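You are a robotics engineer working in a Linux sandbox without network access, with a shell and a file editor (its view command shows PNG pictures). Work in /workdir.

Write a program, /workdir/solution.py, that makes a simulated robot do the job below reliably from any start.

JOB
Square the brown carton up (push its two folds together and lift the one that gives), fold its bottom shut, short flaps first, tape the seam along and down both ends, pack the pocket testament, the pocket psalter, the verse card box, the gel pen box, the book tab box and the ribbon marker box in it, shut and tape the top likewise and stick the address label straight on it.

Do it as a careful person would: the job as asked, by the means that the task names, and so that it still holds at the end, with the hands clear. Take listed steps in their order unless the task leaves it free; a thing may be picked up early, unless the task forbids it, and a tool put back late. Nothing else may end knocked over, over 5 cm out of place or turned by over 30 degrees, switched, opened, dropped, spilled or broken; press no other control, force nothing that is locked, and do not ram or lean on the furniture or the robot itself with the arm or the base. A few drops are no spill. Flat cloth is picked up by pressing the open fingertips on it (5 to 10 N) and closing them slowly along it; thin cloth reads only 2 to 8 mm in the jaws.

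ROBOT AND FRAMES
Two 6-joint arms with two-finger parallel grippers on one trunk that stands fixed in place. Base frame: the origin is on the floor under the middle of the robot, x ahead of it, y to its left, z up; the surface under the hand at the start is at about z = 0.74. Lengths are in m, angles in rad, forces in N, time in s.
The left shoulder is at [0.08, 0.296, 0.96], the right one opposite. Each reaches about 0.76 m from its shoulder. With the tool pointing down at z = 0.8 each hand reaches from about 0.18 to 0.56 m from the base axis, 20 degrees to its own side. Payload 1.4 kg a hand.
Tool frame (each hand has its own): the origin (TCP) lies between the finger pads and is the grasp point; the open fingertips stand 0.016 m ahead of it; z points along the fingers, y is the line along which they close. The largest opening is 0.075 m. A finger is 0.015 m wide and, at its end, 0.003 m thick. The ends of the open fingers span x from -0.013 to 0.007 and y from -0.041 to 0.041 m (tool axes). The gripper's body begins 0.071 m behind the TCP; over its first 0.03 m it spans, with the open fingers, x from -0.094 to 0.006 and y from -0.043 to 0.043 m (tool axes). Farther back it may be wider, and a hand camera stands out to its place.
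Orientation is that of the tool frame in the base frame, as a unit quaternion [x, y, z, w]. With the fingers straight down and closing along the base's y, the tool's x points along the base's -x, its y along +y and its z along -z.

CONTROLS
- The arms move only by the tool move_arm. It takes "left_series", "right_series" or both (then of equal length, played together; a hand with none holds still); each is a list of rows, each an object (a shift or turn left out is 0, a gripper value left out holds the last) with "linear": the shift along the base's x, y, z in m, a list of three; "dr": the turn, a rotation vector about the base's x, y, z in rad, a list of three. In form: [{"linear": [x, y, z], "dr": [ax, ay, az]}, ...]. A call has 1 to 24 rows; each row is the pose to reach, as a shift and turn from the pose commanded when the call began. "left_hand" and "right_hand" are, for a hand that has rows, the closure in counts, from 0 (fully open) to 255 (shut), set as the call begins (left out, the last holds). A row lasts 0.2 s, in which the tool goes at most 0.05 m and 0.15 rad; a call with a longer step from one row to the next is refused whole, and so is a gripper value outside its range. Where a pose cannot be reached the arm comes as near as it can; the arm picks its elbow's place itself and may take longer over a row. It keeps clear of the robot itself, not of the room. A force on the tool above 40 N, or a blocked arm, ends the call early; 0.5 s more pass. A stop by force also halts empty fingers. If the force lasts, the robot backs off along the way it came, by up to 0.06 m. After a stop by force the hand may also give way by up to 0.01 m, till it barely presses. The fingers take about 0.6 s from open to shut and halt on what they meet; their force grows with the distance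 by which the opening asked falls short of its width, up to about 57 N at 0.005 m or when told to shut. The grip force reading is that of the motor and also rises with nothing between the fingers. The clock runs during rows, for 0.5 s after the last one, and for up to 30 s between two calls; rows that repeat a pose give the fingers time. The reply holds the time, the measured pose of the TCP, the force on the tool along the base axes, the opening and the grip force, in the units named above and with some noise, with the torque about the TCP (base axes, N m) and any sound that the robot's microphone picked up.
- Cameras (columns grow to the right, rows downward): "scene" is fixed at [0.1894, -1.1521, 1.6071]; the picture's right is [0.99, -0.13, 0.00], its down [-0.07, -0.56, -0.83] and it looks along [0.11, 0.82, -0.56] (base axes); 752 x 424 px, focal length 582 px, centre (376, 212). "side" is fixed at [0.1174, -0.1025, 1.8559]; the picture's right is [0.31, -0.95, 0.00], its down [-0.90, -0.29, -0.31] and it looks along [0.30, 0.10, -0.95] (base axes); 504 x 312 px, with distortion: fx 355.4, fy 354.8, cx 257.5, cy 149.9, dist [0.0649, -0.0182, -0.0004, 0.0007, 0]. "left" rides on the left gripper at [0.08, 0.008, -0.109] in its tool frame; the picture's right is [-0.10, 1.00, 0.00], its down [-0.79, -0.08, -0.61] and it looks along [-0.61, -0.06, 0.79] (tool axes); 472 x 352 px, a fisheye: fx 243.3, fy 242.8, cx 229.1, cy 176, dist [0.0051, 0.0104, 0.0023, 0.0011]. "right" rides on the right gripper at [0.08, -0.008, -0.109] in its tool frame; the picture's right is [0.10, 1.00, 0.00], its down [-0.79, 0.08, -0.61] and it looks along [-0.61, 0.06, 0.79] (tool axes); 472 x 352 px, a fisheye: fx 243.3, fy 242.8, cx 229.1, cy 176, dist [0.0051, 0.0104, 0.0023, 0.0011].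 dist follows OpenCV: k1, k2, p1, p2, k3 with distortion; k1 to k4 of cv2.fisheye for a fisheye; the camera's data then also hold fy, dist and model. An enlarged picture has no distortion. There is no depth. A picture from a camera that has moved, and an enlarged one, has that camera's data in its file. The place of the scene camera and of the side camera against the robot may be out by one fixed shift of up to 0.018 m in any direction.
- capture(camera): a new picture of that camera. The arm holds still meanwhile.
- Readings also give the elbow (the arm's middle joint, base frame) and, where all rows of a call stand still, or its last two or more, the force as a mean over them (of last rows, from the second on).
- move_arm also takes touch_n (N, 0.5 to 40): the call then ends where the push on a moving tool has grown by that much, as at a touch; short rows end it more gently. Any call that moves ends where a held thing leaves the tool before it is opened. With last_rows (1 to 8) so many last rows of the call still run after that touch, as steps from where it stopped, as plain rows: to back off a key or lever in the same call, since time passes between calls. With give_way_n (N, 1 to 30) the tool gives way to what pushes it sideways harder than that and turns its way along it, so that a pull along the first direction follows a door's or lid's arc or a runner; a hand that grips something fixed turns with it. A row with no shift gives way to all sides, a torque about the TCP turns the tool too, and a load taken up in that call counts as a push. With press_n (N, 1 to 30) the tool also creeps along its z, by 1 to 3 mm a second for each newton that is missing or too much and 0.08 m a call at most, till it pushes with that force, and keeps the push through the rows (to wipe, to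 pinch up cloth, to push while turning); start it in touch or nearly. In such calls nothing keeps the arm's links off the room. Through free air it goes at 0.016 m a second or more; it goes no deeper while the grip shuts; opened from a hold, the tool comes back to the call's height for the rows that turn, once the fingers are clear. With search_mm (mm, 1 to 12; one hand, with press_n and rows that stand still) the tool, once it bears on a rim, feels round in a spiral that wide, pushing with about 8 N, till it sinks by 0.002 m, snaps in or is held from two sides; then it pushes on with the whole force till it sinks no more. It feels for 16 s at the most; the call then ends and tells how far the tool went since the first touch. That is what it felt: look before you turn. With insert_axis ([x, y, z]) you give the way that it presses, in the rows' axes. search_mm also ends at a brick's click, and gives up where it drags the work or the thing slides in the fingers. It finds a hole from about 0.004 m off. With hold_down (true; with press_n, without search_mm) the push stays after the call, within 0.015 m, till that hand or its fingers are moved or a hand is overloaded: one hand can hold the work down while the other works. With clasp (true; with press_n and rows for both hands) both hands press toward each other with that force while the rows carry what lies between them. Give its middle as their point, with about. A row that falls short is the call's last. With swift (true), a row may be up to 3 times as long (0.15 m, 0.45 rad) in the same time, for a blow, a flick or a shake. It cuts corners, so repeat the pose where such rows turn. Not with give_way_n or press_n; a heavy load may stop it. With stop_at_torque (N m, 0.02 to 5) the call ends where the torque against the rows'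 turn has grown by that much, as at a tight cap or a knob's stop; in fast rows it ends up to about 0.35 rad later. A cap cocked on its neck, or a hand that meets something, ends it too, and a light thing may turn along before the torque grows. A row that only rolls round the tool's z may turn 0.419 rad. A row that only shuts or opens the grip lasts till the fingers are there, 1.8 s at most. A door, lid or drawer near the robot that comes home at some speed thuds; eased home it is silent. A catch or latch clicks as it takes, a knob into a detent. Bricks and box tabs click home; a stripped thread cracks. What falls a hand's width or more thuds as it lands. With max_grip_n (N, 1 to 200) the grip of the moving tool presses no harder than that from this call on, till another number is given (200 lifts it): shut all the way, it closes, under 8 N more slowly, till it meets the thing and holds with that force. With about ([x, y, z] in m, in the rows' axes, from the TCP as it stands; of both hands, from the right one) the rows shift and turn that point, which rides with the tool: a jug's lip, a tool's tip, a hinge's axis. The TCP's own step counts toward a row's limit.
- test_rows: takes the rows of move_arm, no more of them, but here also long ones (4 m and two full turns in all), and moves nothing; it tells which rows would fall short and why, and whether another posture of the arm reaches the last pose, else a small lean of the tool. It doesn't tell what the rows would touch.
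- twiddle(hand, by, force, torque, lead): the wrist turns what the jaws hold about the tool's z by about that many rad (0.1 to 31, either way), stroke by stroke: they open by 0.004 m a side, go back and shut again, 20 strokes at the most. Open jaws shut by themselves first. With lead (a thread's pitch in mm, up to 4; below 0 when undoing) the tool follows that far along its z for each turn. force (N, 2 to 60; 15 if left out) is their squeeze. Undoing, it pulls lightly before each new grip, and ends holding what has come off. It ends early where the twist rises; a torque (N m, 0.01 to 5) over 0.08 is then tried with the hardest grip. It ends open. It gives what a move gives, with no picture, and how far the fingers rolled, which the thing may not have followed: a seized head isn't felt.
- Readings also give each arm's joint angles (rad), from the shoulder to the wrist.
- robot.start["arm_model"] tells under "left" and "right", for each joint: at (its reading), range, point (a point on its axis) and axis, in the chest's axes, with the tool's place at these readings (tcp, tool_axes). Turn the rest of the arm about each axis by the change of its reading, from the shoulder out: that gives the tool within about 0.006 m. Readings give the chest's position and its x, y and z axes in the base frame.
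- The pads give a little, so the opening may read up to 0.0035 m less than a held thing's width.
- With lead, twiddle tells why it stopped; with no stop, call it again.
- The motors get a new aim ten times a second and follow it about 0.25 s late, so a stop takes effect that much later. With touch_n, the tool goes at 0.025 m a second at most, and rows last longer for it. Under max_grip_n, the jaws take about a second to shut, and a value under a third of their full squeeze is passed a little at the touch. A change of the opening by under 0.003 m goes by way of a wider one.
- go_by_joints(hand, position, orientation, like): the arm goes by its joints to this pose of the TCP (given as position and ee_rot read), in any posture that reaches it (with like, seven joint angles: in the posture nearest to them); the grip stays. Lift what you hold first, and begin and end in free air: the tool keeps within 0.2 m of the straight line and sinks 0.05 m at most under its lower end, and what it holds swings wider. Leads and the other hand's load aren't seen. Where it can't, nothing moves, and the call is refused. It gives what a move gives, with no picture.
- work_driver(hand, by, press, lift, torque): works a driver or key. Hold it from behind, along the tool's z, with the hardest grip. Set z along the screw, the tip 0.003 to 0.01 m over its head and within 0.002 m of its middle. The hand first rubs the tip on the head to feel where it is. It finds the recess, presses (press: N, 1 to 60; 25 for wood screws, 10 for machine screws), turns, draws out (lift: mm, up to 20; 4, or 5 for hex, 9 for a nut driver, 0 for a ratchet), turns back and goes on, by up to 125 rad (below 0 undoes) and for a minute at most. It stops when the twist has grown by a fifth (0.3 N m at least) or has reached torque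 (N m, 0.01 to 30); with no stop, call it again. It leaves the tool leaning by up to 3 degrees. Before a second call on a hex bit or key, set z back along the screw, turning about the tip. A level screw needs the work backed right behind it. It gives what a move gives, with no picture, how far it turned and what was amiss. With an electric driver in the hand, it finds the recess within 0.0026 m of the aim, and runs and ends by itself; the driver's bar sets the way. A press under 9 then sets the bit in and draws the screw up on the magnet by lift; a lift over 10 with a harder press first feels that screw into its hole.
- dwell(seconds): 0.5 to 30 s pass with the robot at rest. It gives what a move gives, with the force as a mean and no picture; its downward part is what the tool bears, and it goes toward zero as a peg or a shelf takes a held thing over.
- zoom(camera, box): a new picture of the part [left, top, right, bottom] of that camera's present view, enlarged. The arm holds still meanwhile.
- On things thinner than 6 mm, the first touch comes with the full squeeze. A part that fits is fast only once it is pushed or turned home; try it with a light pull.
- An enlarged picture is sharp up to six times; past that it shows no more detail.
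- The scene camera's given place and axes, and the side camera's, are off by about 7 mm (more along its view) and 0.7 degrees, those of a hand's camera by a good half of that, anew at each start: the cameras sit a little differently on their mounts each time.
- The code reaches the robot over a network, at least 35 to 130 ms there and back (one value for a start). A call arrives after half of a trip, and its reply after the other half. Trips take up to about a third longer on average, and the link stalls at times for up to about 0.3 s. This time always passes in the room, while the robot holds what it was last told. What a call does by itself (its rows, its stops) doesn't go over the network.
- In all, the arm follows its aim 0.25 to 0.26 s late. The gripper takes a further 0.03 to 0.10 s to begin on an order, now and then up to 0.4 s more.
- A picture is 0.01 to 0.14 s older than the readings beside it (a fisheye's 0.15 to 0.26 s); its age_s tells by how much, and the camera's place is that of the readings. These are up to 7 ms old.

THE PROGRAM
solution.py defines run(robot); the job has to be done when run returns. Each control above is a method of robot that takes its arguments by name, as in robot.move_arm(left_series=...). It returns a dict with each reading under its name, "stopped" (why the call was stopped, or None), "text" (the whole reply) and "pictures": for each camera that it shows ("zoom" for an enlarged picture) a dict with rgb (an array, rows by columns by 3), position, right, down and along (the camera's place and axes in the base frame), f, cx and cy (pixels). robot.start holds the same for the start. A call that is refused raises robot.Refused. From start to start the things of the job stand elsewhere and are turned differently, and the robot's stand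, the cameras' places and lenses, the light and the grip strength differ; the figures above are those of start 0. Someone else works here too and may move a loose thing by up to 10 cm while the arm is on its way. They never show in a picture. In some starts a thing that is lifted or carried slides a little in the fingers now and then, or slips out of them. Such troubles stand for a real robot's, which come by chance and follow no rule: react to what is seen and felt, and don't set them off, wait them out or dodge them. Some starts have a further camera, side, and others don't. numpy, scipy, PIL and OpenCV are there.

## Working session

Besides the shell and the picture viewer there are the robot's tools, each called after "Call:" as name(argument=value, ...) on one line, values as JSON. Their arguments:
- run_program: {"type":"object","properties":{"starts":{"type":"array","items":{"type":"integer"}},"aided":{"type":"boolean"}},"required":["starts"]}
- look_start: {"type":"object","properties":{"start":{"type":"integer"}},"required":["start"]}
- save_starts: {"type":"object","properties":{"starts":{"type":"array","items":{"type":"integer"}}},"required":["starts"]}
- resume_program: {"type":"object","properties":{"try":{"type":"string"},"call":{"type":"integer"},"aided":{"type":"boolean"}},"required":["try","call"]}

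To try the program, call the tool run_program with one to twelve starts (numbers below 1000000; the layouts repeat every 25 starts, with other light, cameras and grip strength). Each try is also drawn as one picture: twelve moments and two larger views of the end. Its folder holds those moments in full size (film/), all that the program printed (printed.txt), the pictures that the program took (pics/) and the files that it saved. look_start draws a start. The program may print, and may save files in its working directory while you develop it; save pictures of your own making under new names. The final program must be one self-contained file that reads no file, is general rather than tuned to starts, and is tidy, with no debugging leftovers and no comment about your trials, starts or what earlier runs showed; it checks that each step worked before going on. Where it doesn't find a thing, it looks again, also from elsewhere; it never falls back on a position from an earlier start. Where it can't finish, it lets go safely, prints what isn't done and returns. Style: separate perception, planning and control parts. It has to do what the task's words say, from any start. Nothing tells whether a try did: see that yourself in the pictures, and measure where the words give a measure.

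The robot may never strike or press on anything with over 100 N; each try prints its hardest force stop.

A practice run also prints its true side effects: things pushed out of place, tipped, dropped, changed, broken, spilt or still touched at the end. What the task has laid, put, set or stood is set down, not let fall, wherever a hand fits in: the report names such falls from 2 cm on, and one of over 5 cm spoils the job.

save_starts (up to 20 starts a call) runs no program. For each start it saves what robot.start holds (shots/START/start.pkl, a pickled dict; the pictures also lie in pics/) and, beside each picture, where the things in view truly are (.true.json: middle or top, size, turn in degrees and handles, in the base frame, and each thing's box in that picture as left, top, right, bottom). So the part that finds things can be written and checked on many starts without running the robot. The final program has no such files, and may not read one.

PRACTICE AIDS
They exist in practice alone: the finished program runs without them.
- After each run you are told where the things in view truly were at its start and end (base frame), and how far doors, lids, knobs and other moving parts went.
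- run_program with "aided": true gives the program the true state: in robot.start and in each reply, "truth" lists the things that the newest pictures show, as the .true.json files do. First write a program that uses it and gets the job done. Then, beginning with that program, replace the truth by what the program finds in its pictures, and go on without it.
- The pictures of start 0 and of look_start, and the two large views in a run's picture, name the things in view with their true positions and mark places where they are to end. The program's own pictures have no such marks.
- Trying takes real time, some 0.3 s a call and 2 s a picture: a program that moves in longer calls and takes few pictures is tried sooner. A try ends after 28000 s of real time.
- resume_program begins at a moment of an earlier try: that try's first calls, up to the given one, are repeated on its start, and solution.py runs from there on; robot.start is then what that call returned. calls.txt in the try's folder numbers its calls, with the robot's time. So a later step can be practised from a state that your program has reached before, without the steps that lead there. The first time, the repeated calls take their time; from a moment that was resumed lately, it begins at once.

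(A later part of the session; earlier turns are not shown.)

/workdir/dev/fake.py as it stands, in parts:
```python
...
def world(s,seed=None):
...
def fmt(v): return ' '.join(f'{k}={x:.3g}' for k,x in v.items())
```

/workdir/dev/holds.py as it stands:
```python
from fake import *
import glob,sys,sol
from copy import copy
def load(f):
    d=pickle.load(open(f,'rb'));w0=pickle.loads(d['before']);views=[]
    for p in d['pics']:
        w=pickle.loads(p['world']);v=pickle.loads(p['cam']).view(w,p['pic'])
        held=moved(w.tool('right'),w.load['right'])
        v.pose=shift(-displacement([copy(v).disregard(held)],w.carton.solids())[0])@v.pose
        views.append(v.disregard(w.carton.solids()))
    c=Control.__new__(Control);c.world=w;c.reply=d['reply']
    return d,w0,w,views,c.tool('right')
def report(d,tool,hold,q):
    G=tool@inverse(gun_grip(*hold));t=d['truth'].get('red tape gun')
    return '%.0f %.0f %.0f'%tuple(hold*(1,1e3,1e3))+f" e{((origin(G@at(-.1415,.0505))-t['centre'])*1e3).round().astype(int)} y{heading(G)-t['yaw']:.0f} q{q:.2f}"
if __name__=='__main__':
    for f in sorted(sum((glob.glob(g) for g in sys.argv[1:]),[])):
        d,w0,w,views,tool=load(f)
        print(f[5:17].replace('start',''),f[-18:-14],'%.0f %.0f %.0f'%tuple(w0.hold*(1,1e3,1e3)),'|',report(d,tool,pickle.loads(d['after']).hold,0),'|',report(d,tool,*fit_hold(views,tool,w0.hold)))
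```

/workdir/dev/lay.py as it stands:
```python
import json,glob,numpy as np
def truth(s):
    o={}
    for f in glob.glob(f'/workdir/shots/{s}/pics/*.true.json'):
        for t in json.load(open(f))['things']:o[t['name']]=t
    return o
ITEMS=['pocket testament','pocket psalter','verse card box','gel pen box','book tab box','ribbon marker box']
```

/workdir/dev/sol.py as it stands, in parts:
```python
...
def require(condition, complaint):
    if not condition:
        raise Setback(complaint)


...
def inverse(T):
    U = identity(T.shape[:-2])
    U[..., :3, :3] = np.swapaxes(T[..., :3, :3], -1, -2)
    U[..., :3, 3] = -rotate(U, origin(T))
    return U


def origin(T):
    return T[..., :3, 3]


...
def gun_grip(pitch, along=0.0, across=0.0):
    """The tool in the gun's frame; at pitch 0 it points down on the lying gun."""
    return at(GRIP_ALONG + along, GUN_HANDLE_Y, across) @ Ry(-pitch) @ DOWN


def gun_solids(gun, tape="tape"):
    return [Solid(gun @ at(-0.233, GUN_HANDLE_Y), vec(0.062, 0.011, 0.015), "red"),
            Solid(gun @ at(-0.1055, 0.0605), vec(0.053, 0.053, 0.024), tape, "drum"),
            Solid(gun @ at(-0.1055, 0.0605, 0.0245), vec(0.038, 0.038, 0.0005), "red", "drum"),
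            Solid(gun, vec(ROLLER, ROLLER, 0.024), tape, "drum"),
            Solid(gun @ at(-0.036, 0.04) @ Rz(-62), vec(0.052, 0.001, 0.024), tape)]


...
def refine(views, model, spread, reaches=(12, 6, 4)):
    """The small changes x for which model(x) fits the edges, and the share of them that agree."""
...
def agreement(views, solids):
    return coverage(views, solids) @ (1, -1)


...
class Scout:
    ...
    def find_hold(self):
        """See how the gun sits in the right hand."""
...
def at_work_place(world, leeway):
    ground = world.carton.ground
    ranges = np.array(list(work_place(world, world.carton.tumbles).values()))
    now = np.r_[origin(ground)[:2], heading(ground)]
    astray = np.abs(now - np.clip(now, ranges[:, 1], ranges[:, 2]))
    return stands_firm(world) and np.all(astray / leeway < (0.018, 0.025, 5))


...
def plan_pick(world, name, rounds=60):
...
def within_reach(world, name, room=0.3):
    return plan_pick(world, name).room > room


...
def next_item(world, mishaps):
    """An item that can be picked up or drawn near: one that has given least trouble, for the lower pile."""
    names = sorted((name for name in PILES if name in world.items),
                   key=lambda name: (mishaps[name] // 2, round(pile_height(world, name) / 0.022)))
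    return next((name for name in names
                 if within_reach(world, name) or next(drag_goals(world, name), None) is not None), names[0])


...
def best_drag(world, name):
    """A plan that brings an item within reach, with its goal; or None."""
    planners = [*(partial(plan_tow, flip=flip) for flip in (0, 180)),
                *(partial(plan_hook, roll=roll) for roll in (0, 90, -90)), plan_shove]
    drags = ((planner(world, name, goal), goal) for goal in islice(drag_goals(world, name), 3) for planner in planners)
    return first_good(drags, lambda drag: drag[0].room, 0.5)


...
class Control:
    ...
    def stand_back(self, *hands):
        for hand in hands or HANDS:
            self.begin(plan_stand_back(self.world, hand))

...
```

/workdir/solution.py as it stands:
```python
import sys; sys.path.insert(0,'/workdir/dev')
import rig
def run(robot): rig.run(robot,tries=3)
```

View /workdir/view/a.png

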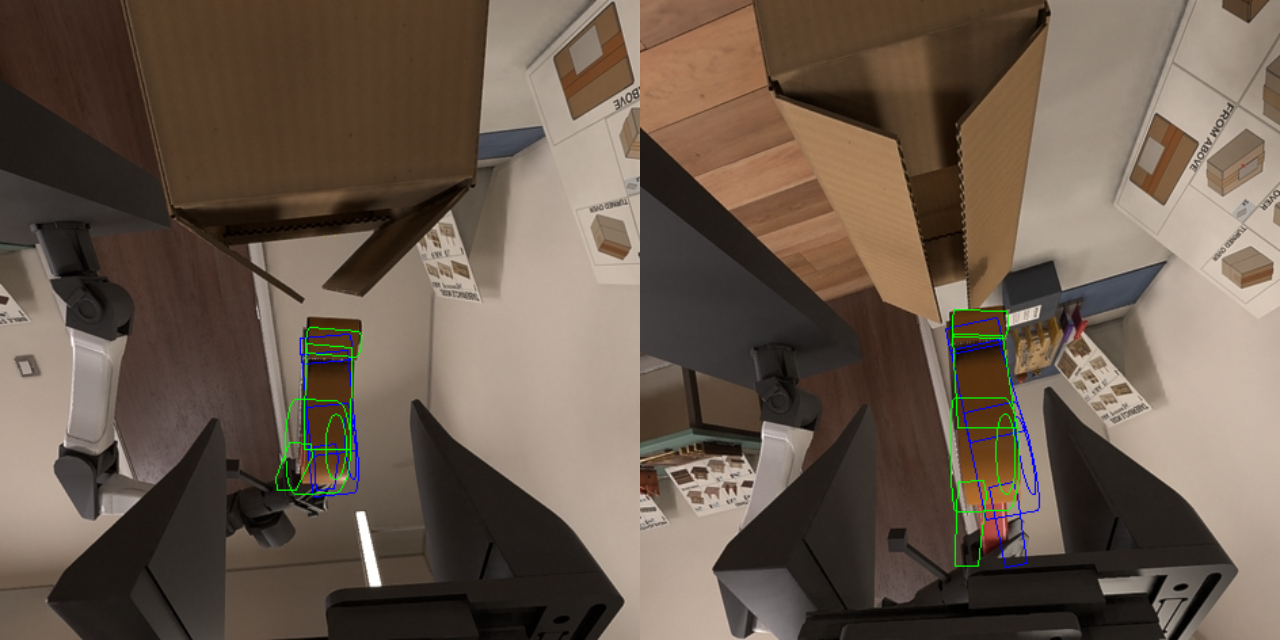

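```bash
cd /workdir; tools/ed <<'E'
sub('42','''    def model(hold):
        return gun_solids(tool @ inverse(gun_grip(*hold)), "card")      # gloss makes the roll pale

    trials = [guess + (pitch, along, 0) for pitch in range(-40, 31, 4) for along in (-0.015, 0, 0.015)]
    hold = max(trials, key=lambda trial: agreement(views, model(trial)))
    x, quality = refine(views, lambda x: model(hold + x), [3, 0.004, 0.002])
    return hold + x, quality
''','''    def on_handle(hold):
        return np.clip(hold, (90, -0.04, -0.028), (210, 0.04, 0.006))

    def model(hold):
        return gun_solids(tool @ inverse(gun_grip(*on_handle(hold))), "card")      # gloss makes the roll pale

    def refined(hold):
        x, quality = refine(views, lambda x: model(hold + x), [3, 0.004, 0.002])
        return on_handle(hold + x), quality

    trials = [guess + (pitch, along, 0) for pitch in range(-40, 31, 4) for along in (-0.015, 0, 0.015)]
    brownest = max(trials, key=lambda trial: agreement(views, model(trial)))
    # Wood in the background may pass for the gun, so the edges have the last word.
    return max(map(refined, (brownest, (brownest + guess) / 2, guess)), key=lambda fit: fit[1])
''')
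sub('56','''            if plan_pick(replace(world, items={**world.items, name: goal}), name, 0).room > 0.9:
''','''            if goal[0, 3] < min(x, world.table_edge + 0.06) or goal[1, 3] > max(y + 0.005, 0.36):
                directions.remove(direction)        # it leads toward an edge of the table
            elif plan_pick(replace(world, items={**world.items, name: goal}), name, 0).room > 0.9:
''')
sub('56','''    inward = vec(0.46, 0.28, TABLE) - origin(ground)
    directions = [angle for angle in range(0, 360, 20) if vec(cos(angle), sin(angle)) @ inward > 0]
''','''    x, y, _ = origin(ground)
    directions = [angle for angle in range(0, 360, 20) if cos(angle) * (0.46 - x) + sin(angle) * (0.28 - y) > 0]
''')
E
tools/build >/dev/null; ls runs/*/see*hold.pkl | cut -c6-8 | sort | uniq -c | tr '\n' ' '; (tools/py dev/holds.py 'runs/105_*/see*hold.pkl' > /tmp/h1.txt &  tools/py dev/holds.py 'runs/099_*/see*hold.pkl' 'runs/100_*/see*hold.pkl' > /tmp/h2.txt; wait); cat /tmp/h1.txt /tmp/h2.txt | python3 -c "
import sys,re
import numpy as np
A=[]
for l in sys.stdin:
    p=l.split('|')
    if len(p)<3: print(l);continue
    f=lambda s:[float(x) for x in re.findall(r'-?\d+\.?\d*',s)]
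    a,b=f(p[1]),f(p[2]);A.append((a,b))
    if np.abs(np.subtract(a[3:7],b[3:7])).max()>2 or np.abs(b[3:7]).max()>6:print(l.strip())
A=np.array(A);print(len(A),np.sqrt((A[:,:,3:7]**2).mean(0)).round(2))
"
```

```text
     12 065      17 066       4 077      31 078       1 087       1 088      12 089      58 094      70 099      77 100       1 103       3 104      67 105 105_500 0192 156 0 0 | 156 3 -2 e[-13  -7  -1] y-4 q0.00 | 156 3 -2 e[-13  -7  -1] y-4 q0.52
105_500 0233 156 3 -2 | 155 3 -3 e[-13  -5   0] y-5 q0.00 | 155 3 -3 e[-13  -5   0] y-5 q0.69
105_500 0279 155 3 -3 | 157 -0 -12 e[-9 -3 -1] y-1 q0.00 | 157 -0 -12 e[-9 -3 -1] y-1 q0.75
105_500 0584 144 0 0 | 145 3 -13 e[-9 -7  0] y1 q0.00 | 145 3 -13 e[-9 -7  0] y1 q0.67
105_500 0625 145 3 -13 | 144 -3 -13 e[-8 -4 -1] y0 q0.00 | 144 -3 -13 e[-8 -4 -1] y0 q0.67
105_500 0670 144 -3 -13 | 144 -4 -13 e[-9 -3 -1] y0 q0.00 | 144 -4 -13 e[-9 -3 -1] y0 q0.67
105_507 0237 155 4 -18 | 155 1 -21 e[ 7  4 -1] y1 q0.00 | 155 1 -21 e[ 7  4 -1] y1 q0.51
105_512 0188 156 0 0 | 161 8 -14 e[18 -6  3] y0 q0.00 | 161 8 -15 e[18 -6  3] y1 q0.42
105_512 0230 161 8 -14 | 166 -2 -27 e[19 -3 -1] y8 q0.00 | 166 -2 -27 e[19 -3 -1] y8 q0.45
105_512 0278 166 -2 -27 | 161 -3 -10 e[13 -3  0] y-1 q0.00 | 161 -3 -10 e[13 -3  0] y-1 q0.90
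105_512 0571 148 0 0 | 153 3 -5 e[ 9 -3 -1] y-0 q0.00 | 153 3 -5 e[ 9 -3  0] y-0 q0.61
105_512 0612 153 3 -5 | 153 -0 -9 e[11  0 -2] y1 q0.00 | 153 -0 -9 e[11  0 -2] y1 q0.60
105_512 0658 153 -0 -9 | 154 -0 -12 e[12  0 -2] y2 q0.00 | 154 -0 -12 e[12  0 -2] y2 q0.68
105_513 0206 160 0 0 | 165 1 -13 e[ 12 -13   1] y0 q0.00 | 165 1 -13 e[ 12 -13   1] y0 q0.78
105_513 0249 165 1 -13 | 164 -2 -12 e[11 -9 -1] y-2 q0.00 | 164 -2 -12 e[11 -9 -1] y-2 q0.68
105_513 0305 164 -2 -12 | 165 -4 -17 e[ 13 -10   0] y1 q0.00 | 165 -4 -17 e[ 13 -10   0] y1 q0.61
105_513 0578 144 0 0 | 149 3 -7 e[  9 -14   2] y-2 q0.00 | 149 3 -7 e[  9 -14   2] y-2 q0.70
105_513 0619 149 3 -7 | 149 -2 -10 e[ 10 -10  -1] y-0 q0.00 | 149 -2 -10 e[ 10 -10  -1] y-0 q0.66
105_513 0665 149 -2 -10 | 149 -3 -7 e[  7 -10  -1] y-1 q0.00 | 149 -3 -7 e[  7 -10  -1] y-1 q0.72
105_514 0550 144 0 0 | 147 3 -19 e[-10  -1   0] y1 q0.00 | 147 3 -19 e[-9 -1  0] y1 q0.65
105_514 0637 147 -0 -22 | 146 -1 -20 e[-7  0 -1] y1 q0.00 | 146 -1 -20 e[-7  0 -1] y1 q0.56
105_516 0193 152 0 0 | 138 -4 53 e[2 1 4] y-12 q0.00 | 152 -14 6 e[23  1  4] y9 q0.45
105_516 0242 138 -4 53 | 144 -13 41 e[7 2 2] y-8 q0.00 | 153 -16 6 e[22  3  0] y7 q0.40
105_516 0255 144 -13 41 | 145 -13 37 e[9 2 2] y-6 q0.00 | 153 -15 6 e[24  2  1] y6 q0.58
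105_516 0268 145 -13 37 | 147 -14 29 e[14  2  1] y-3 q0.00 | 153 -15 6 e[26  2  1] y6 q0.52
105_517 0206 164 0 0 | 164 0 -19 e[-5 -4 -1] y2 q0.00 | 165 0 -19 e[-7 -4 -2] y3 q0.44
099_426 0190 160 0 0 | 154 6 -4 e[-6  2  3] y-8 q0.00 | 154 6 -4 e[-5  3  3] y-8 q0.55
099_431 0192 152 0 0 | 159 3 -20 e[13 -1 -1] y3 q0.00 | 159 3 -20 e[13 -1 -1] y3 q0.47
099_431 0244 159 3 -20 | 158 -2 -21 e[17  2 -2] y-0 q0.00 | 158 -2 -21 e[17  2 -2] y-0 q0.56
099_431 0295 158 -2 -21 | 158 -2 -22 e[16  1 -2] y1 q0.00 | 158 -2 -22 e[16  1 -2] y1 q0.38
099_431 0572 144 0 0 | 150 -1 -16 e[12  0 -2] y2 q0.00 | 150 -1 -16 e[12  0 -2] y2 q0.65
099_431 0621 150 -1 -16 | 151 -5 -19 e[13  2 -3] y3 q0.00 | 151 -5 -19 e[13  2 -3] y3 q0.59
099_431 0668 151 -5 -19 | 151 -5 -20 e[14  3 -2] y3 q0.00 | 151 -5 -20 e[14  3 -2] y3 q0.64
099_436 0187 160 0 0 | 163 5 -7 e[-16  -3   3] y-2 q0.00 | 163 5 -6 e[-17  -3   3] y-3 q0.66
099_436 0228 163 5 -7 | 165 -3 -15 e[-13   0   1] y1 q0.00 | 165 -3 -15 e[-13   0   1] y1 q0.56
099_436 0274 165 -3 -15 | 166 -11 -14 e[-13   1   1] y0 q0.00 | 166 -11 -14 e[-13   1   1] y0 q0.54
099_436 0578 152 0 0 | 153 5 -14 e[-15  -1   2] y1 q0.00 | 153 5 -14 e[-15  -1   2] y1 q0.53
099_436 0619 153 5 -14 | 152 4 -9 e[-18   1   1] y-2 q0.00 | 152 4 -9 e[-18   1   1] y-2 q0.75
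099_436 0665 152 4 -9 | 155 5 -20 e[-12   0   2] y3 q0.00 | 155 5 -20 e[-12   0   2] y3 q0.55
099_439 0189 152 0 0 | 152 -1 -14 e[-9 -2  0] y-1 q0.00 | 152 -1 -14 e[-9 -2  0] y-1 q0.47
099_439 0276 151 -3 -18 | 152 -2 -18 e[-7 -1  0] y1 q0.00 | 152 -2 -18 e[-7 -1  0] y1 q0.77
099_439 0538 144 0 0 | 147 4 -12 e[-12  -2   0] y-1 q0.00 | 147 4 -12 e[-12  -2   0] y-1 q0.64
099_439 0579 147 4 -12 | 148 2 -19 e[-9  0 -1] y2 q0.00 | 148 2 -19 e[-9  0 -1] y2 q0.70
099_439 0621 148 2 -19 | 148 -13 -20 e[-7 -1 -2] y1 q0.00 | 148 -13 -20 e[-7 -1 -2] y1 q0.55
099_439 0661 148 -13 -20 | 148 -12 -20 e[-7 -2 -1] y1 q0.00 | 148 -12 -20 e[-7 -2 -1] y1 q0.64
099_440 0235 164 7 -21 | 169 8 -40 e[10  1  3] y9 q0.00 | 163 5 -21 e[0 0 3] y0 q0.57
099_440 0283 169 8 -40 | 164 3 -21 e[-1  0  3] y-0 q0.00 | 166 4 -28 e[2 0 3] y3 q0.55
099_442 0594 144 0 0 | 150 4 -19 e[-7 -1 -1] y2 q0.00 | 150 4 -19 e[-7 -1 -1] y2 q0.60
099_444 0189 152 0 0 | 154 8 -19 e[12 -2  2] y1 q0.00 | 154 8 -19 e[12 -2  2] y1 q0.47
099_444 0230 154 8 -19 | 157 7 -25 e[11  0  1] y6 q0.00 | 157 7 -25 e[11  0  1] y6 q0.49
099_444 0275 157 7 -25 | 156 5 -20 e[9 0 1] y3 q0.00 | 156 5 -20 e[9 0 1] y3 q0.47
099_444 0582 151 6 -10 | 151 1 -16 e[ 7  1 -1] y2 q0.00 | 151 1 -16 e[ 7  1 -1] y2 q0.55
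099_447 0187 148 0 0 | 144 2 -4 e[13  7  0] y-3 q0.00 | 144 2 -4 e[13  7  0] y-3 q0.45
099_447 0236 144 2 -4 | 146 -4 -5 e[13  9 -1] y-2 q0.00 | 146 -4 -5 e[13  9 -1] y-2 q0.79
099_449 0189 152 0 0 | 151 -3 -20 e[ 9  1 -1] y1 q0.00 | 151 -3 -20 e[ 9  1 -1] y1 q0.50
099_449 0238 151 -3 -20 | 150 -3 -22 e[10  2  0] y1 q0.00 | 150 -3 -22 e[10  2  0] y1 q0.55
099_449 0284 150 -3 -22 | 150 -4 -21 e[10  1 -1] y1 q0.00 | 150 -4 -21 e[10  1 -1] y1 q0.61
099_449 0635 147 -4 -19 | 147 -6 -21 e[ 8  4 -1] y2 q0.00 | 147 -6 -21 e[ 8  4 -1] y2 q0.68
099_449 0681 147 -6 -21 | 146 -7 -20 e[ 8  3 -1] y1 q0.00 | 146 -7 -20 e[ 8  3 -1] y1 q0.67
099_449 0700 146 -7 -20 | 146 -7 -20 e[ -16  143 -154] y164 q0.00 | 169 22 -14 e[ -55  122 -131] y196 q0.15
100_452 0188 152 0 0 | 154 5 -11 e[-8  7  0] y0 q0.00 | 154 5 -11 e[-8  7  0] y0 q0.47
100_452 0229 154 5 -11 | 156 3 -18 e[-4  8  0] y3 q0.00 | 156 3 -18 e[-4  8  0] y3 q0.55
100_452 0274 156 3 -18 | 157 5 -18 e[-4  8  1] y2 q0.00 | 157 5 -18 e[-4  8  1] y2 q0.61
100_452 0542 144 0 0 | 151 4 -15 e[-7  7  1] y3 q0.00 | 151 4 -15 e[-7  7  1] y3 q0.57
100_452 0583 151 4 -15 | 150 2 -16 e[-7  7  1] y3 q0.00 | 150 2 -16 e[-7  7  1] y3 q0.71
100_452 0627 150 2 -16 | 148 1 -17 e[-3  8  1] y2 q0.00 | 148 1 -17 e[-3  8  1] y2 q0.57
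100_452 0662 148 1 -17 | 149 3 -21 e[0 9 2] y4 q0.00 | 149 3 -21 e[0 9 2] y4 q0.61
100_452 0701 149 3 -21 | 149 -0 -19 e[-2 11  0] y2 q0.00 | 149 -0 -19 e[-2 11  0] y2 q0.52
100_452 0719 149 -0 -19 | 149 -0 -19 e[-111   71  -76] y92 q0.00 | 198 13 -19 e[-180   40  -51] y149 q0.16
100_452 0736 149 -0 -19 | 149 -0 -19 e[-110   51  -57] y79 q0.00 | 149 4 -19 e[-108   48  -53] y78 q0.07
100_452 0754 149 -0 -19 | 149 -0 -19 e[-105   36  -40] y70 q0.00 | 148 1 -19 e[-103   36  -39] y69 q0.06
100_457 0187 148 0 0 | 155 3 -21 e[ 7  3 -1] y2 q0.00 | 155 3 -21 e[ 7  3 -1] y2 q0.91
100_457 0228 155 3 -21 | 156 -4 -23 e[7 4 1] y2 q0.00 | 156 -4 -23 e[7 4 1] y2 q0.71
100_457 0273 156 -4 -23 | 157 -12 -23 e[7 4 0] y2 q0.00 | 157 -12 -23 e[7 4 0] y2 q0.63
100_457 0591 147 4 -16 | 147 0 -20 e[ 7  5 -1] y1 q0.00 | 147 0 -20 e[ 7  5 -1] y2 q0.53
100_457 0637 147 0 -20 | 146 -0 -20 e[ 7  5 -1] y1 q0.00 | 147 -0 -20 e[ 7  5 -1] y1 q0.52
100_461 0188 164 0 0 | 165 6 -17 e[-13  -2   2] y0 q0.00 | 165 6 -17 e[-13  -2   2] y0 q0.46
100_461 0232 165 6 -17 | 166 5 -19 e[-12   0   1] y0 q0.00 | 166 5 -19 e[-12   0   1] y0 q0.59
100_461 0278 166 5 -19 | 166 5 -18 e[-13   0   2] y0 q0.00 | 166 5 -18 e[-13   0   2] y0 q0.52
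100_461 0545 152 0 0 | 158 3 -15 e[-15   0   1] y1 q0.00 | 158 3 -15 e[-15   0   1] y1 q0.52
100_461 0586 158 3 -15 | 159 1 -16 e[-14   1   1] y2 q0.00 | 159 1 -16 e[-14   1   1] y2 q0.57
100_461 0632 159 1 -16 | 160 2 -16 e[-14   0   1] y2 q0.00 | 160 2 -16 e[-14   0   1] y2 q0.70
100_462 0188 156 0 0 | 158 6 -15 e[12 -2  0] y1 q0.00 | 158 6 -15 e[12 -2  0] y1 q0.68
100_462 0229 158 6 -15 | 157 4 -16 e[13  0  0] y0 q0.00 | 157 4 -16 e[13  0  0] y0 q0.96
100_462 0274 157 4 -16 | 157 3 -16 e[12  0 -1] y-0 q0.00 | 157 3 -16 e[12  0 -1] y-0 q0.76
100_462 0549 148 0 0 | 149 4 -14 e[11 -1  0] y1 q0.00 | 149 4 -14 e[11 -1  0] y1 q0.49
100_462 0590 149 4 -14 | 148 0 -11 e[10  1 -2] y-1 q0.00 | 148 0 -11 e[10  1 -2] y-1 q0.68
100_462 0636 148 0 -11 | 148 -0 -12 e[ 9  0 -2] y0 q0.00 | 148 -0 -12 e[ 9  0 -2] y0 q0.64
100_466 0231 144 0 0 | 149 8 -14 e[22 -4  3] y-2 q0.00 | 149 8 -14 e[22 -4  3] y-2 q0.72
100_466 0271 149 8 -14 | 151 4 -14 e[20 -3  2] y1 q0.00 | 151 4 -14 e[20 -3  2] y1 q0.65
100_466 0319 151 4 -14 | 146 -7 -11 e[16 -3  0] y0 q0.00 | 146 -7 -11 e[16 -3  0] y0 q0.54
100_466 0343 146 -7 -11 | 147 -27 -33 e[ 31  17 -15] y1 q0.00 | 145 -27 -27 e[ 28  16 -15] y-2 q0.59
100_468 0552 144 0 0 | 149 2 -6 e[-7 -1  0] y-1 q0.00 | 149 2 -6 e[-7 -1  0] y-1 q0.73
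100_470 0237 149 5 -9 | 151 -6 -20 e[ 5  4 -9] y4 q0.00 | 151 -6 -20 e[ 5  4 -9] y4 q0.41
100_470 0284 151 -6 -20 | 150 1 -20 e[ 7 -1 -3] y2 q0.00 | 150 1 -20 e[ 7 -1 -3] y2 q0.41
100_472 0188 156 0 0 | 159 4 -11 e[13  7  1] y-0 q0.00 | 159 4 -11 e[13  7  1] y-0 q0.65
100_472 0230 159 4 -11 | 159 2 -14 e[17  8  1] y-0 q0.00 | 159 2 -14 e[17  8  1] y-0 q0.42
100_472 0276 159 2 -14 | 158 2 -12 e[14  9  1] y0 q0.00 | 158 2 -12 e[14  9  1] y0 q0.63
100_472 0567 144 0 0 | 150 -2 -9 e[10  8  2] y1 q0.00 | 150 -2 -9 e[10  8  2] y1 q0.79
100_472 0608 150 -2 -9 | 150 -5 -13 e[13  9  1] y1 q0.00 | 150 -5 -13 e[13  9  1] y1 q0.78
100_472 0645 150 -5 -13 | 148 -23 -10 e[12  9 -1] y-0 q0.00 | 148 -23 -10 e[12  9 -1] y-0 q0.70
100_472 0688 144 0 0 | 148 2 -12 e[11  8  1] y2 q0.00 | 148 2 -12 e[11  8  1] y2 q0.78
100_472 0734 148 2 -12 | 147 -0 -12 e[13  9  1] y1 q0.00 | 147 -0 -12 e[13  9  1] y1 q0.74
100_473 0284 154 4 -17 | 156 6 -28 e[ 9 -1  2] y4 q0.00 | 156 6 -28 e[ 9 -1  2] y4 q0.53
100_474 0188 152 0 0 | 153 -2 -21 e[ 7  3 -1] y1 q0.00 | 153 -2 -21 e[ 7  3 -1] y2 q0.50
100_474 0237 153 -2 -21 | 153 -3 -23 e[8 4 0] y1 q0.00 | 153 -3 -23 e[8 4 0] y1 q0.61
100_474 0282 153 -3 -23 | 152 -3 -23 e[ 8  5 -1] y1 q0.00 | 152 -3 -23 e[ 8  5 -1] y1 q0.59
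100_474 0603 147 -4 -19 | 147 -6 -22 e[ 8  5 -1] y2 q0.00 | 147 -6 -22 e[ 8  5 -1] y2 q0.73
100_474 0649 147 -6 -22 | 147 -6 -21 e[7 5 0] y1 q0.00 | 147 -6 -21 e[7 5 0] y1 q0.75
214 [[15.41 12.4  12.8  14.91]
 [18.65 10.49 10.76 18.4 ]]mv: cannot move '/workdir/dev/sol.py.tmp' to '/workdir/dev/sol.py': No such file or directory
```

```bash
cd /workdir; tools/ed <<'E'
sub('42','(210, 0.04, 0.006))','(210, 0.04, 0.03))')
sub('70','''        if world.hold is not None and (self.setbacks % 2 == 0 or not at_work_place(world, 2)):
''','''        if world.hold is not None and (self.setbacks % 2 == 0 or self.gun_has_slid() or not at_work_place(world, 2)):
''')
sub('70','''    def gun_is_home(self):
''','''    def gun_has_slid(self):
        _, along, across = self.world.hold
        return along < -0.02 or across > 0.012

    def gun_is_home(self):
''')
sub('70','''        self.scout.find_hold()
        control.stand_back("right")
''','''        self.scout.find_hold()
        require(not self.gun_has_slid(), "the tape gun has slid in the fingers")
        control.stand_back("right")
''')
E
tools/build >/dev/null; tools/py dev/holds.py 'runs/105_start516/see_0193*hold.pkl'; cat dev/fuzz_pack.py | head -50; grep -n "table_edge" dev/dry*.py dev/fuzz_pack.py | cut -c1-160
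```

```text
105_516 0193 152 0 0 | 138 -4 53 e[2 1 4] y-12 q0.00 | 145 -10 30 e[13  0  5] y-2 q0.53
import sys;sys.path.insert(0,'/workdir/dev')
from fake import *
import pickle,glob,time
F=sorted(glob.glob('/workdir/runs/099_start*/snap07.pkl')+glob.glob('/workdir/runs/100_start*/snap07.pkl')+glob.glob('/workdir/runs/094_start*/snap07.pkl'))
part=int(sys.argv[1]);t0=time.time()
for k in (list(map(int,sys.argv[3:])) or range(part,9999,2)):
    if time.time()-t0>float(sys.argv[2]):break
    r=np.random.default_rng(k);f=F[k%len(F)];w=pickle.load(open(f,'rb'))[3]['world']
    edge=getattr(w,'table_edge',None) or .15
    # the item that is nearest or farthest gets moved
    name=sorted(w.items,key=lambda n:w.items[n][0,3])[r.choice([0,0,1,-1])];g=w.items[name]
    for _ in range(99):
        a=r.uniform(0,360);h=shift(r.uniform(.05,.1)*vec(cos(a),sin(a)))@g@Rz(r.normal(0,10))
        if h[0,3]>max(edge+.03,.18) and sliding_gaps(w,name,item_solids(name,np.eye(4)),h,h).min()>.005:break
    w.items[name]=h
    if within_reach(w,name):print(k,'ok');continue
    o=f'{k} {f[-14:-11]} {name[:8]} {origin(h)[:2].round(3)} {heading(h)%180:.0f}:'
    for alone in(0,1):
        if alone:w.items={name:h}
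        if alone and within_reach(w,name):o+=' alone ok';break
        d=best_drag(w,name)
        if d is None:o+=' NONE';continue
        p,goal=d;o+=f" {p.room:.2f} {(1e3*(origin(goal)-origin(h))[:2]).round()} {fmt(p.values)} "+(explain(Planner(w),p.moves,.5,1) if p.room<.5 else '')
        if p.room>.3:break
    print(o,flush=True)
dev/dry.py:29:        s.world.table_edge={2:.3,11:.3,16:.3,18:.3,22:.35}.get(int(sys.argv[1]),.2)
dev/fuzz_pack.py:9:    edge=getattr(w,'table_edge',None) or .15
```

```bash
cd /workdir; sed -i "s/edge=getattr(w,'table_edge',None) or .15/edge=w.table_edge=getattr(w,'table_edge',None) or .15/" dev/fuzz_pack.py; tools/py - <<'E'
from fake import *
w=pickle.load(open('runs/105_start517/snap09.pkl','rb'))[3]['world']
print(w.table_edge,{n[:12]:origin(g)[:2].round(3) for n,g in w.items.items()})
while w.items:
    n=next_item(w,Counter());o=n
    if not within_reach(w,n):
        d=best_drag(w,n);o+=' NONE' if d is None else f' {d[0].room:.2f} {origin(d[1])} {fmt(d[0].values)}'
    print(o);del w.items[n]
E
(tools/py dev/fuzz_pack.py 0 60 > /tmp/f0.txt & sleep 2; tools/py dev/fuzz_pack.py 1 60 > /tmp/f1.txt; wait); cat /tmp/f0.txt /tmp/f1.txt | grep -c . ; cat /tmp/f0.txt /tmp/f1.txt | grep -c " ok$"; cat /tmp/f0.txt /tmp/f1.txt | grep "NONE\|: -" | cut -c1-200
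```

```text
0.1404201382492531 {'book tab box': array([0.359, 0.423]), 'pocket psalt': array([0.197, 0.406]), 'ribbon marke': array([0.508, 0.422]), 'verse card b': array([0.619, 0.427])}
pocket psalter 1.22 [0.348 0.351 0.74 ] pitch=-32.3 along=0.0198
ribbon marker box
verse card box 1.38 [0.558 0.427 0.74 ] pitch=30 yaw=0 roll=0
book tab box
67
38
30 473 pocket t [0.28  0.017] 6: NONE 1.01 [ 68. 118.] pitch=29.7 yaw=-1.59 roll=12.9 
32 400 verse ca [0.68  0.226] 63: NONE 1.14 [-68. 118.] pitch=49 yaw=10.1 roll=-42.7 
36 408 pocket p [0.188 0.349] 20: NONE 1.02 [161.   0.] pitch=-13.1 along=0.0239 
42 426 pocket t [0.202 0.344] 13: NONE 1.44 [136.   0.] pitch=-21 along=0.032 
48 439 pocket p [0.181 0.303] 133: NONE 0.52 [111.   0.] pitch=-29.7 along=0.03 
62 473 pocket t [0.26  0.019] 11: NONE 1.06 [123. 103.] pitch=32.8 yaw=31.7 roll=-27.1 
68 408 pocket p [0.266 0.362] 40: NONE 1.75 [61.  0.] pitch=-4.84 along=0.00276 
72 418 ribbon m [0.807 0.253] 53: NONE -0.96 [-175.   64.] pitch=62.7 yaw=17.8 roll=91.2 hook:l.joint[2]=-0.96[ -6 101 -77   4  12  98]
74 426 pocket t [0.205 0.298] 1: NONE 1.44 [136.   0.] pitch=-20.9 along=0.00684 
7 416 ribbon m [0.829 0.2  ] 35: NONE -1.89 [-181.  152.] pitch=64.9 yaw=31 roll=85.9 hover:l.joint[0]=0.38[ -9  88 -61  -1  12  99]
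33 402 gel pen  [0.646 0.392] 92: NONE 1.86 [-86.   0.] pitch=36.1 yaw=6.49 roll=0 
```

```bash
cd /workdir; tools/build solution.py; wc -l solution.py; awk 'length>120' solution.py | wc -l; python3 -m pyflakes solution.py 2>/dev/null | head; LIM=0.1 timeout 200 tools/dryall 21 22 2>&1 | tail -8 | cut -c1-200
```

```text
2777 solution.py
0
21 [0.411 0.115] lower160 ABABAB
22 [ 0.498 -0.058] tow3.hover:l.joint=-3.09 tow3.hover:l.joint=-3.40 hook110 lower85 ABABAB
```

Call:
run_program(starts=[521,522,523,524,525,526,527,528,529,530,531,532], aided=false)

```text
start 521: the program ran to its end; ended at 1390 s after 697 calls; force stops 0; side effects: none; picture: runs/106_start521/film.png
truly, at the start (base frame, m): brown carton middle [0.411, 0.115, 0.742], turned -85.0 degrees; pocket testament middle [0.314, 0.303, 0.752], turned 158.0 degrees; brown carton inside top [0.367, 0.111, 0.818], turned -85.0 degrees; pocket psalter middle [0.39, 0.449, 0.749], turned -87.0 degrees; verse card box middle [0.472, 0.309, 0.752], turned 123.0 degrees; gel pen box middle [0.522, 0.478, 0.751], turned 89.0 degrees; book tab box middle [0.597, 0.345, 0.75], turned 31.0 degrees; ribbon marker box middle [0.725, 0.257, 0.75], turned -114.0 degrees; address label middle [0.394, -0.394, 0.815], turned -93.0 degrees; brown carton back bottom flap middle [0.335, -0.042, 0.751], turned to 0.0 degrees (shut 90.0, open 0.0); brown carton front bottom flap middle [0.323, 0.107, 0.742], turned to 0.0 degrees (shut 90.0, open 0.0); brown carton right bottom flap middle [0.342, -0.077, 0.744], turned to -0.0 degrees (shut 90.0, open 0.0); brown carton left bottom flap middle [0.324, 0.143, 0.748], turned to 0.0 degrees (shut 90.0, open 0.0); brown carton back wall middle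 [0.424, -0.035, 0.751], turned to 178.0 degrees (shut 90.0, open 0.0); brown carton left wall middle [0.408, 0.15, 0.748], turned to 2.0 degrees (shut 90.0, open 0.0); brown carton back top flap middle [0.512, -0.027, 0.751], turned to 0.0 degrees (shut 90.0, open 0.0)
truly, at the end (base frame, m): brown carton middle [0.504, 0.03, 0.792], turned -86.0 degrees; pocket testament middle [0.4, -0.039, 0.759], turned 8.0 degrees; brown carton inside top [0.428, 0.025, 0.748], turned -86.0 degrees; pocket psalter middle [0.4, -0.039, 0.78], turned -177.0 degrees; verse card box middle [0.402, -0.036, 0.801], turned 5.0 degrees; gel pen box middle [0.465, -0.011, 0.758], turned 5.0 degrees; book tab box middle [0.467, -0.036, 0.799], turned 5.0 degrees; ribbon marker box middle [0.468, -0.027, 0.779], turned -175.0 degrees; address label middle [0.394, -0.394, 0.815], turned -93.0 degrees; brown carton back top flap middle [0.381, 0.017, 0.866], turned to 52.5 degrees (shut 90.0, open 0.0); brown carton right top flap middle [0.432, -0.051, 0.84], turned to 88.3 degrees (shut 90.0, open 0.0); brown carton left top flap middle [0.423, 0.096, 0.838], turned to 92.1 degrees (shut 90.0, open 0.0); brown carton right wall middle [0.436, -0.089, 0.792], turned to 88.4 degrees (shut 90.0, open 0.0); brown carton front top flap middle [0.474, 0.028, 0.866], turned to 52.4 degrees (shut 90.0, open 0.0); brown carton back wall middle [0.351, 0.015, 0.792], turned to 91.6 degrees (shut 90.0, open 0.0); brown carton left wall middle [0.419, 0.134, 0.792], turned to 88.4 degrees (shut 90.0, open 0.0)
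truly, parts that move: brown carton back bottom flap turns from 90 (shut) to 0 (open) degrees: 0 at the start, 0 to 90.5 on the way, 90 at the end; brown carton front bottom flap turns from 90 (shut) to 0 (open) degrees: 0 at the start, 0 to 90.6 on the way, 90.1 at the end; brown carton right bottom flap turns from 90 (shut) to 0 (open) degrees: -0 at the start, -0 to 155 on the way, 89.7 at the end; brown carton left bottom flap turns from 90 (shut) to 0 (open) degrees: 0 at the start, 0 to 156.1 on the way, 89.9 at the end; brown carton back wall turns from 90 (shut) to 0 (open) degrees: 178 at the start, 45 to 178 on the way, 91.6 at the end; brown carton left wall turns from 90 (shut) to 0 (open) degrees: 2 at the start, 2 to 135 on the way, 88.4 at the end; brown carton back top flap turns from 90 (shut) to 0 (open) degrees: 0 at the start, 0 to 91.1 on the way, 52.5 at the end; brown carton left top flap turns from 90 (shut) to 0 (open) degrees: 0 at the start, 0 to 155.2 on the way, 92.1 at the end
tape the bottom: stopped in row 19 (right hand): the held thing left the tool; the commanded pose is now the measured one
put the tape gun back: the tape gun is not to be seen
put the tape gun back: the tape gun is not to be seen
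put the tape gun back: the tape gun is not to be seen
put the tape gun back: the tape gun is not to be seen
put the tape gun back: the tape gun is not to be seen
put the tape gun back: the tape gun is not to be seen
pack the goods: stopped in row 1 (left hand): the held thing left the tool; the commanded pose is now the measured one
tape the top: the tape gun is not to be seen
tape the top: the tape gun is not to be seen
tape the top: the tape gun is not to be seen
tape the top: the tape gun is not to be seen
tape the top: the tape gun is not to be seen
tape the top: the tape gun is not to be seen
Not done: put the tape gun back; tape the top; lay the label on; press the label on
Not packed: nothing

start 522: the program ran to its end; ended at 1362 s after 646 calls; force stops 0; side effects: none; picture: runs/106_start522/film.png
truly, at the start (base frame, m): brown carton middle [0.498, -0.058, 0.742], turned -90.0 degrees; pocket testament middle [0.441, 0.155, 0.752], turned 123.0 degrees; brown carton inside top [0.453, -0.057, 0.818], turned -90.0 degrees; pocket psalter middle [0.432, 0.267, 0.749], turned -135.0 degrees; verse card box middle [0.568, 0.145, 0.752], turned -108.0 degrees; gel pen box middle [0.666, 0.083, 0.751], turned -176.0 degrees; book tab box middle [0.577, 0.238, 0.75], turned -137.0 degrees; ribbon marker box middle [0.739, 0.265, 0.75], turned -100.0 degrees; address label middle [0.494, -0.53, 0.815], turned -101.0 degrees; brown carton back bottom flap middle [0.407, -0.207, 0.751], turned to 0.0 degrees (shut 90.0, open 0.0); brown carton front bottom flap middle [0.409, -0.057, 0.742], turned to 0.0 degrees (shut 90.0, open 0.0); brown carton left bottom flap middle [0.413, -0.022, 0.748], turned to 0.0 degrees (shut 90.0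, open 0.0); brown carton back wall middle [0.496, -0.208, 0.751], turned to 178.0 degrees (shut 90.0, open 0.0); brown carton left wall middle [0.498, -0.023, 0.748], turned to 2.0 degrees (shut 90.0, open 0.0); brown carton back top flap middle [0.585, -0.208, 0.751], turned to 0.0 degrees (shut 90.0, open 0.0); brown carton front top flap middle [0.586, -0.058, 0.742], turned to 0.0 degrees (shut 90.0, open 0.0)
truly, at the end (base frame, m): brown carton middle [0.519, -0.111, 0.793], turned -92.0 degrees; pocket testament middle [0.412, -0.166, 0.759], turned -3.0 degrees; brown carton inside top [0.443, -0.108, 0.748], turned -92.0 degrees; pocket psalter middle [0.409, -0.168, 0.78], turned 178.0 degrees; verse card box middle [0.408, -0.168, 0.801], turned 177.0 degrees; gel pen box middle [0.541, 0.125, 0.762], turned -1.0 degrees; book tab box middle [0.47, -0.176, 0.777], turned 178.0 degrees; ribbon marker box middle [0.474, -0.166, 0.757], turned 178.0 degrees; address label middle [0.494, -0.53, 0.815], turned -101.0 degrees; brown carton back top flap middle [0.366, -0.111, 0.881], turned to 1.0 degrees (shut 90.0, open 0.0); brown carton right top flap middle [0.437, -0.224, 0.877], turned to -1.4 degrees (shut 90.0, open 0.0); brown carton left top flap middle [0.447, 0.0, 0.877], turned to 1.5 degrees (shut 90.0, open 0.0); brown carton back wall middle [0.365, -0.111, 0.792], turned to 92.4 degrees (shut 90.0, open 0.0); brown carton right wall middle [0.437, -0.223, 0.793], turned to 87.6 degrees (shut 90.0, open 0.0); brown carton front top flap middle [0.518, -0.111, 0.882], turned to 1.4 degrees (shut 90.0, open 0.0); brown carton left wall middle [0.447, 0.001, 0.793], turned to 87.6 degrees (shut 90.0, open 0.0)
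truly, parts that move: brown carton back bottom flap turns from 90 (shut) to 0 (open) degrees: 0 at the start, -0.9 to 90.4 on the way, 89.9 at the end; brown carton front bottom flap turns from 90 (shut) to 0 (open) degrees: 0 at the start, -0.8 to 90.4 on the way, 90.1 at the end; brown carton left bottom flap turns from 90 (shut) to 0 (open) degrees: 0 at the start, 0 to 151.8 on the way, 89.8 at the end; brown carton back wall turns from 90 (shut) to 0 (open) degrees: 178 at the start, 45 to 178 on the way, 92.4 at the end; brown carton left wall turns from 90 (shut) to 0 (open) degrees: 2 at the start, 2 to 135 on the way, 87.6 at the end; brown carton back top flap turns from 90 (shut) to 0 (open) degrees: 0 at the start, 0 to 1 on the way, 1 at the end; brown carton front top flap turns from 90 (shut) to 0 (open) degrees: 0 at the start, -2.7 to 1.6 on the way, 1.4 at the end; brown carton left top flap turns from 90 (shut) to 0 (open) degrees: 0 at the start, 0 to 3.8 on the way, 1.5 at the end
pack the goods: there is no way to bring the gel pen box within reach
pack the goods: there is no way to bring the gel pen box within reach
pack the goods: the pocket psalter is no longer where it was
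pack the goods: the fingers have missed
pack the goods: the fingers have missed
pack the goods: the gel pen box is no longer where it was
pack the goods: the fingers have missed
pack the goods: the fingers have missed
pack the goods: the fingers have missed
Not done: pack the goods; fold the top; tape the top; put the tape gun back; lay the label on; press the label on
Not packed: gel pen box

start 523: the program ran to its end; ended at 1498 s after 696 calls; force stops 0; side effects: none; picture: runs/106_start523/film.png
truly, at the start (base frame, m): brown carton middle [0.387, -0.08, 0.742], turned -90.0 degrees; pocket testament middle [0.264, 0.099, 0.752], turned -75.0 degrees; brown carton inside top [0.342, -0.08, 0.818], turned -90.0 degrees; pocket psalter middle [0.284, 0.227, 0.749], turned -29.0 degrees; verse card box middle [0.403, 0.105, 0.752], turned 20.0 degrees; gel pen box middle [0.519, 0.145, 0.751], turned 179.0 degrees; book tab box middle [0.408, 0.26, 0.75], turned 53.0 degrees; ribbon marker box middle [0.622, 0.113, 0.75], turned 75.0 degrees; address label middle [0.335, -0.575, 0.815], turned -90.0 degrees; brown carton back wall middle [0.387, -0.23, 0.751], turned to 178.0 degrees (shut 90.0, open 0.0); brown carton back bottom flap middle [0.298, -0.23, 0.751], turned to 0.0 degrees (shut 90.0, open 0.0); brown carton right wall middle [0.387, -0.265, 0.744], turned to 2.0 degrees (shut 90.0, open 0.0); brown carton right bottom flap middle [0.302, -0.265, 0.744], turned to -0.0 degrees (shut 90.0, open 0.0); brown carton front bottom flap middle [0.298, -0.08, 0.742], turned to 0.0 degrees (shut 90.0, open 0.0); brown carton back top flap middle [0.476, -0.23, 0.751], turned to 0.0 degrees (shut 90.0, open 0.0); brown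 carton left wall middle [0.387, -0.045, 0.748], turned to 2.0 degrees (shut 90.0, open 0.0)
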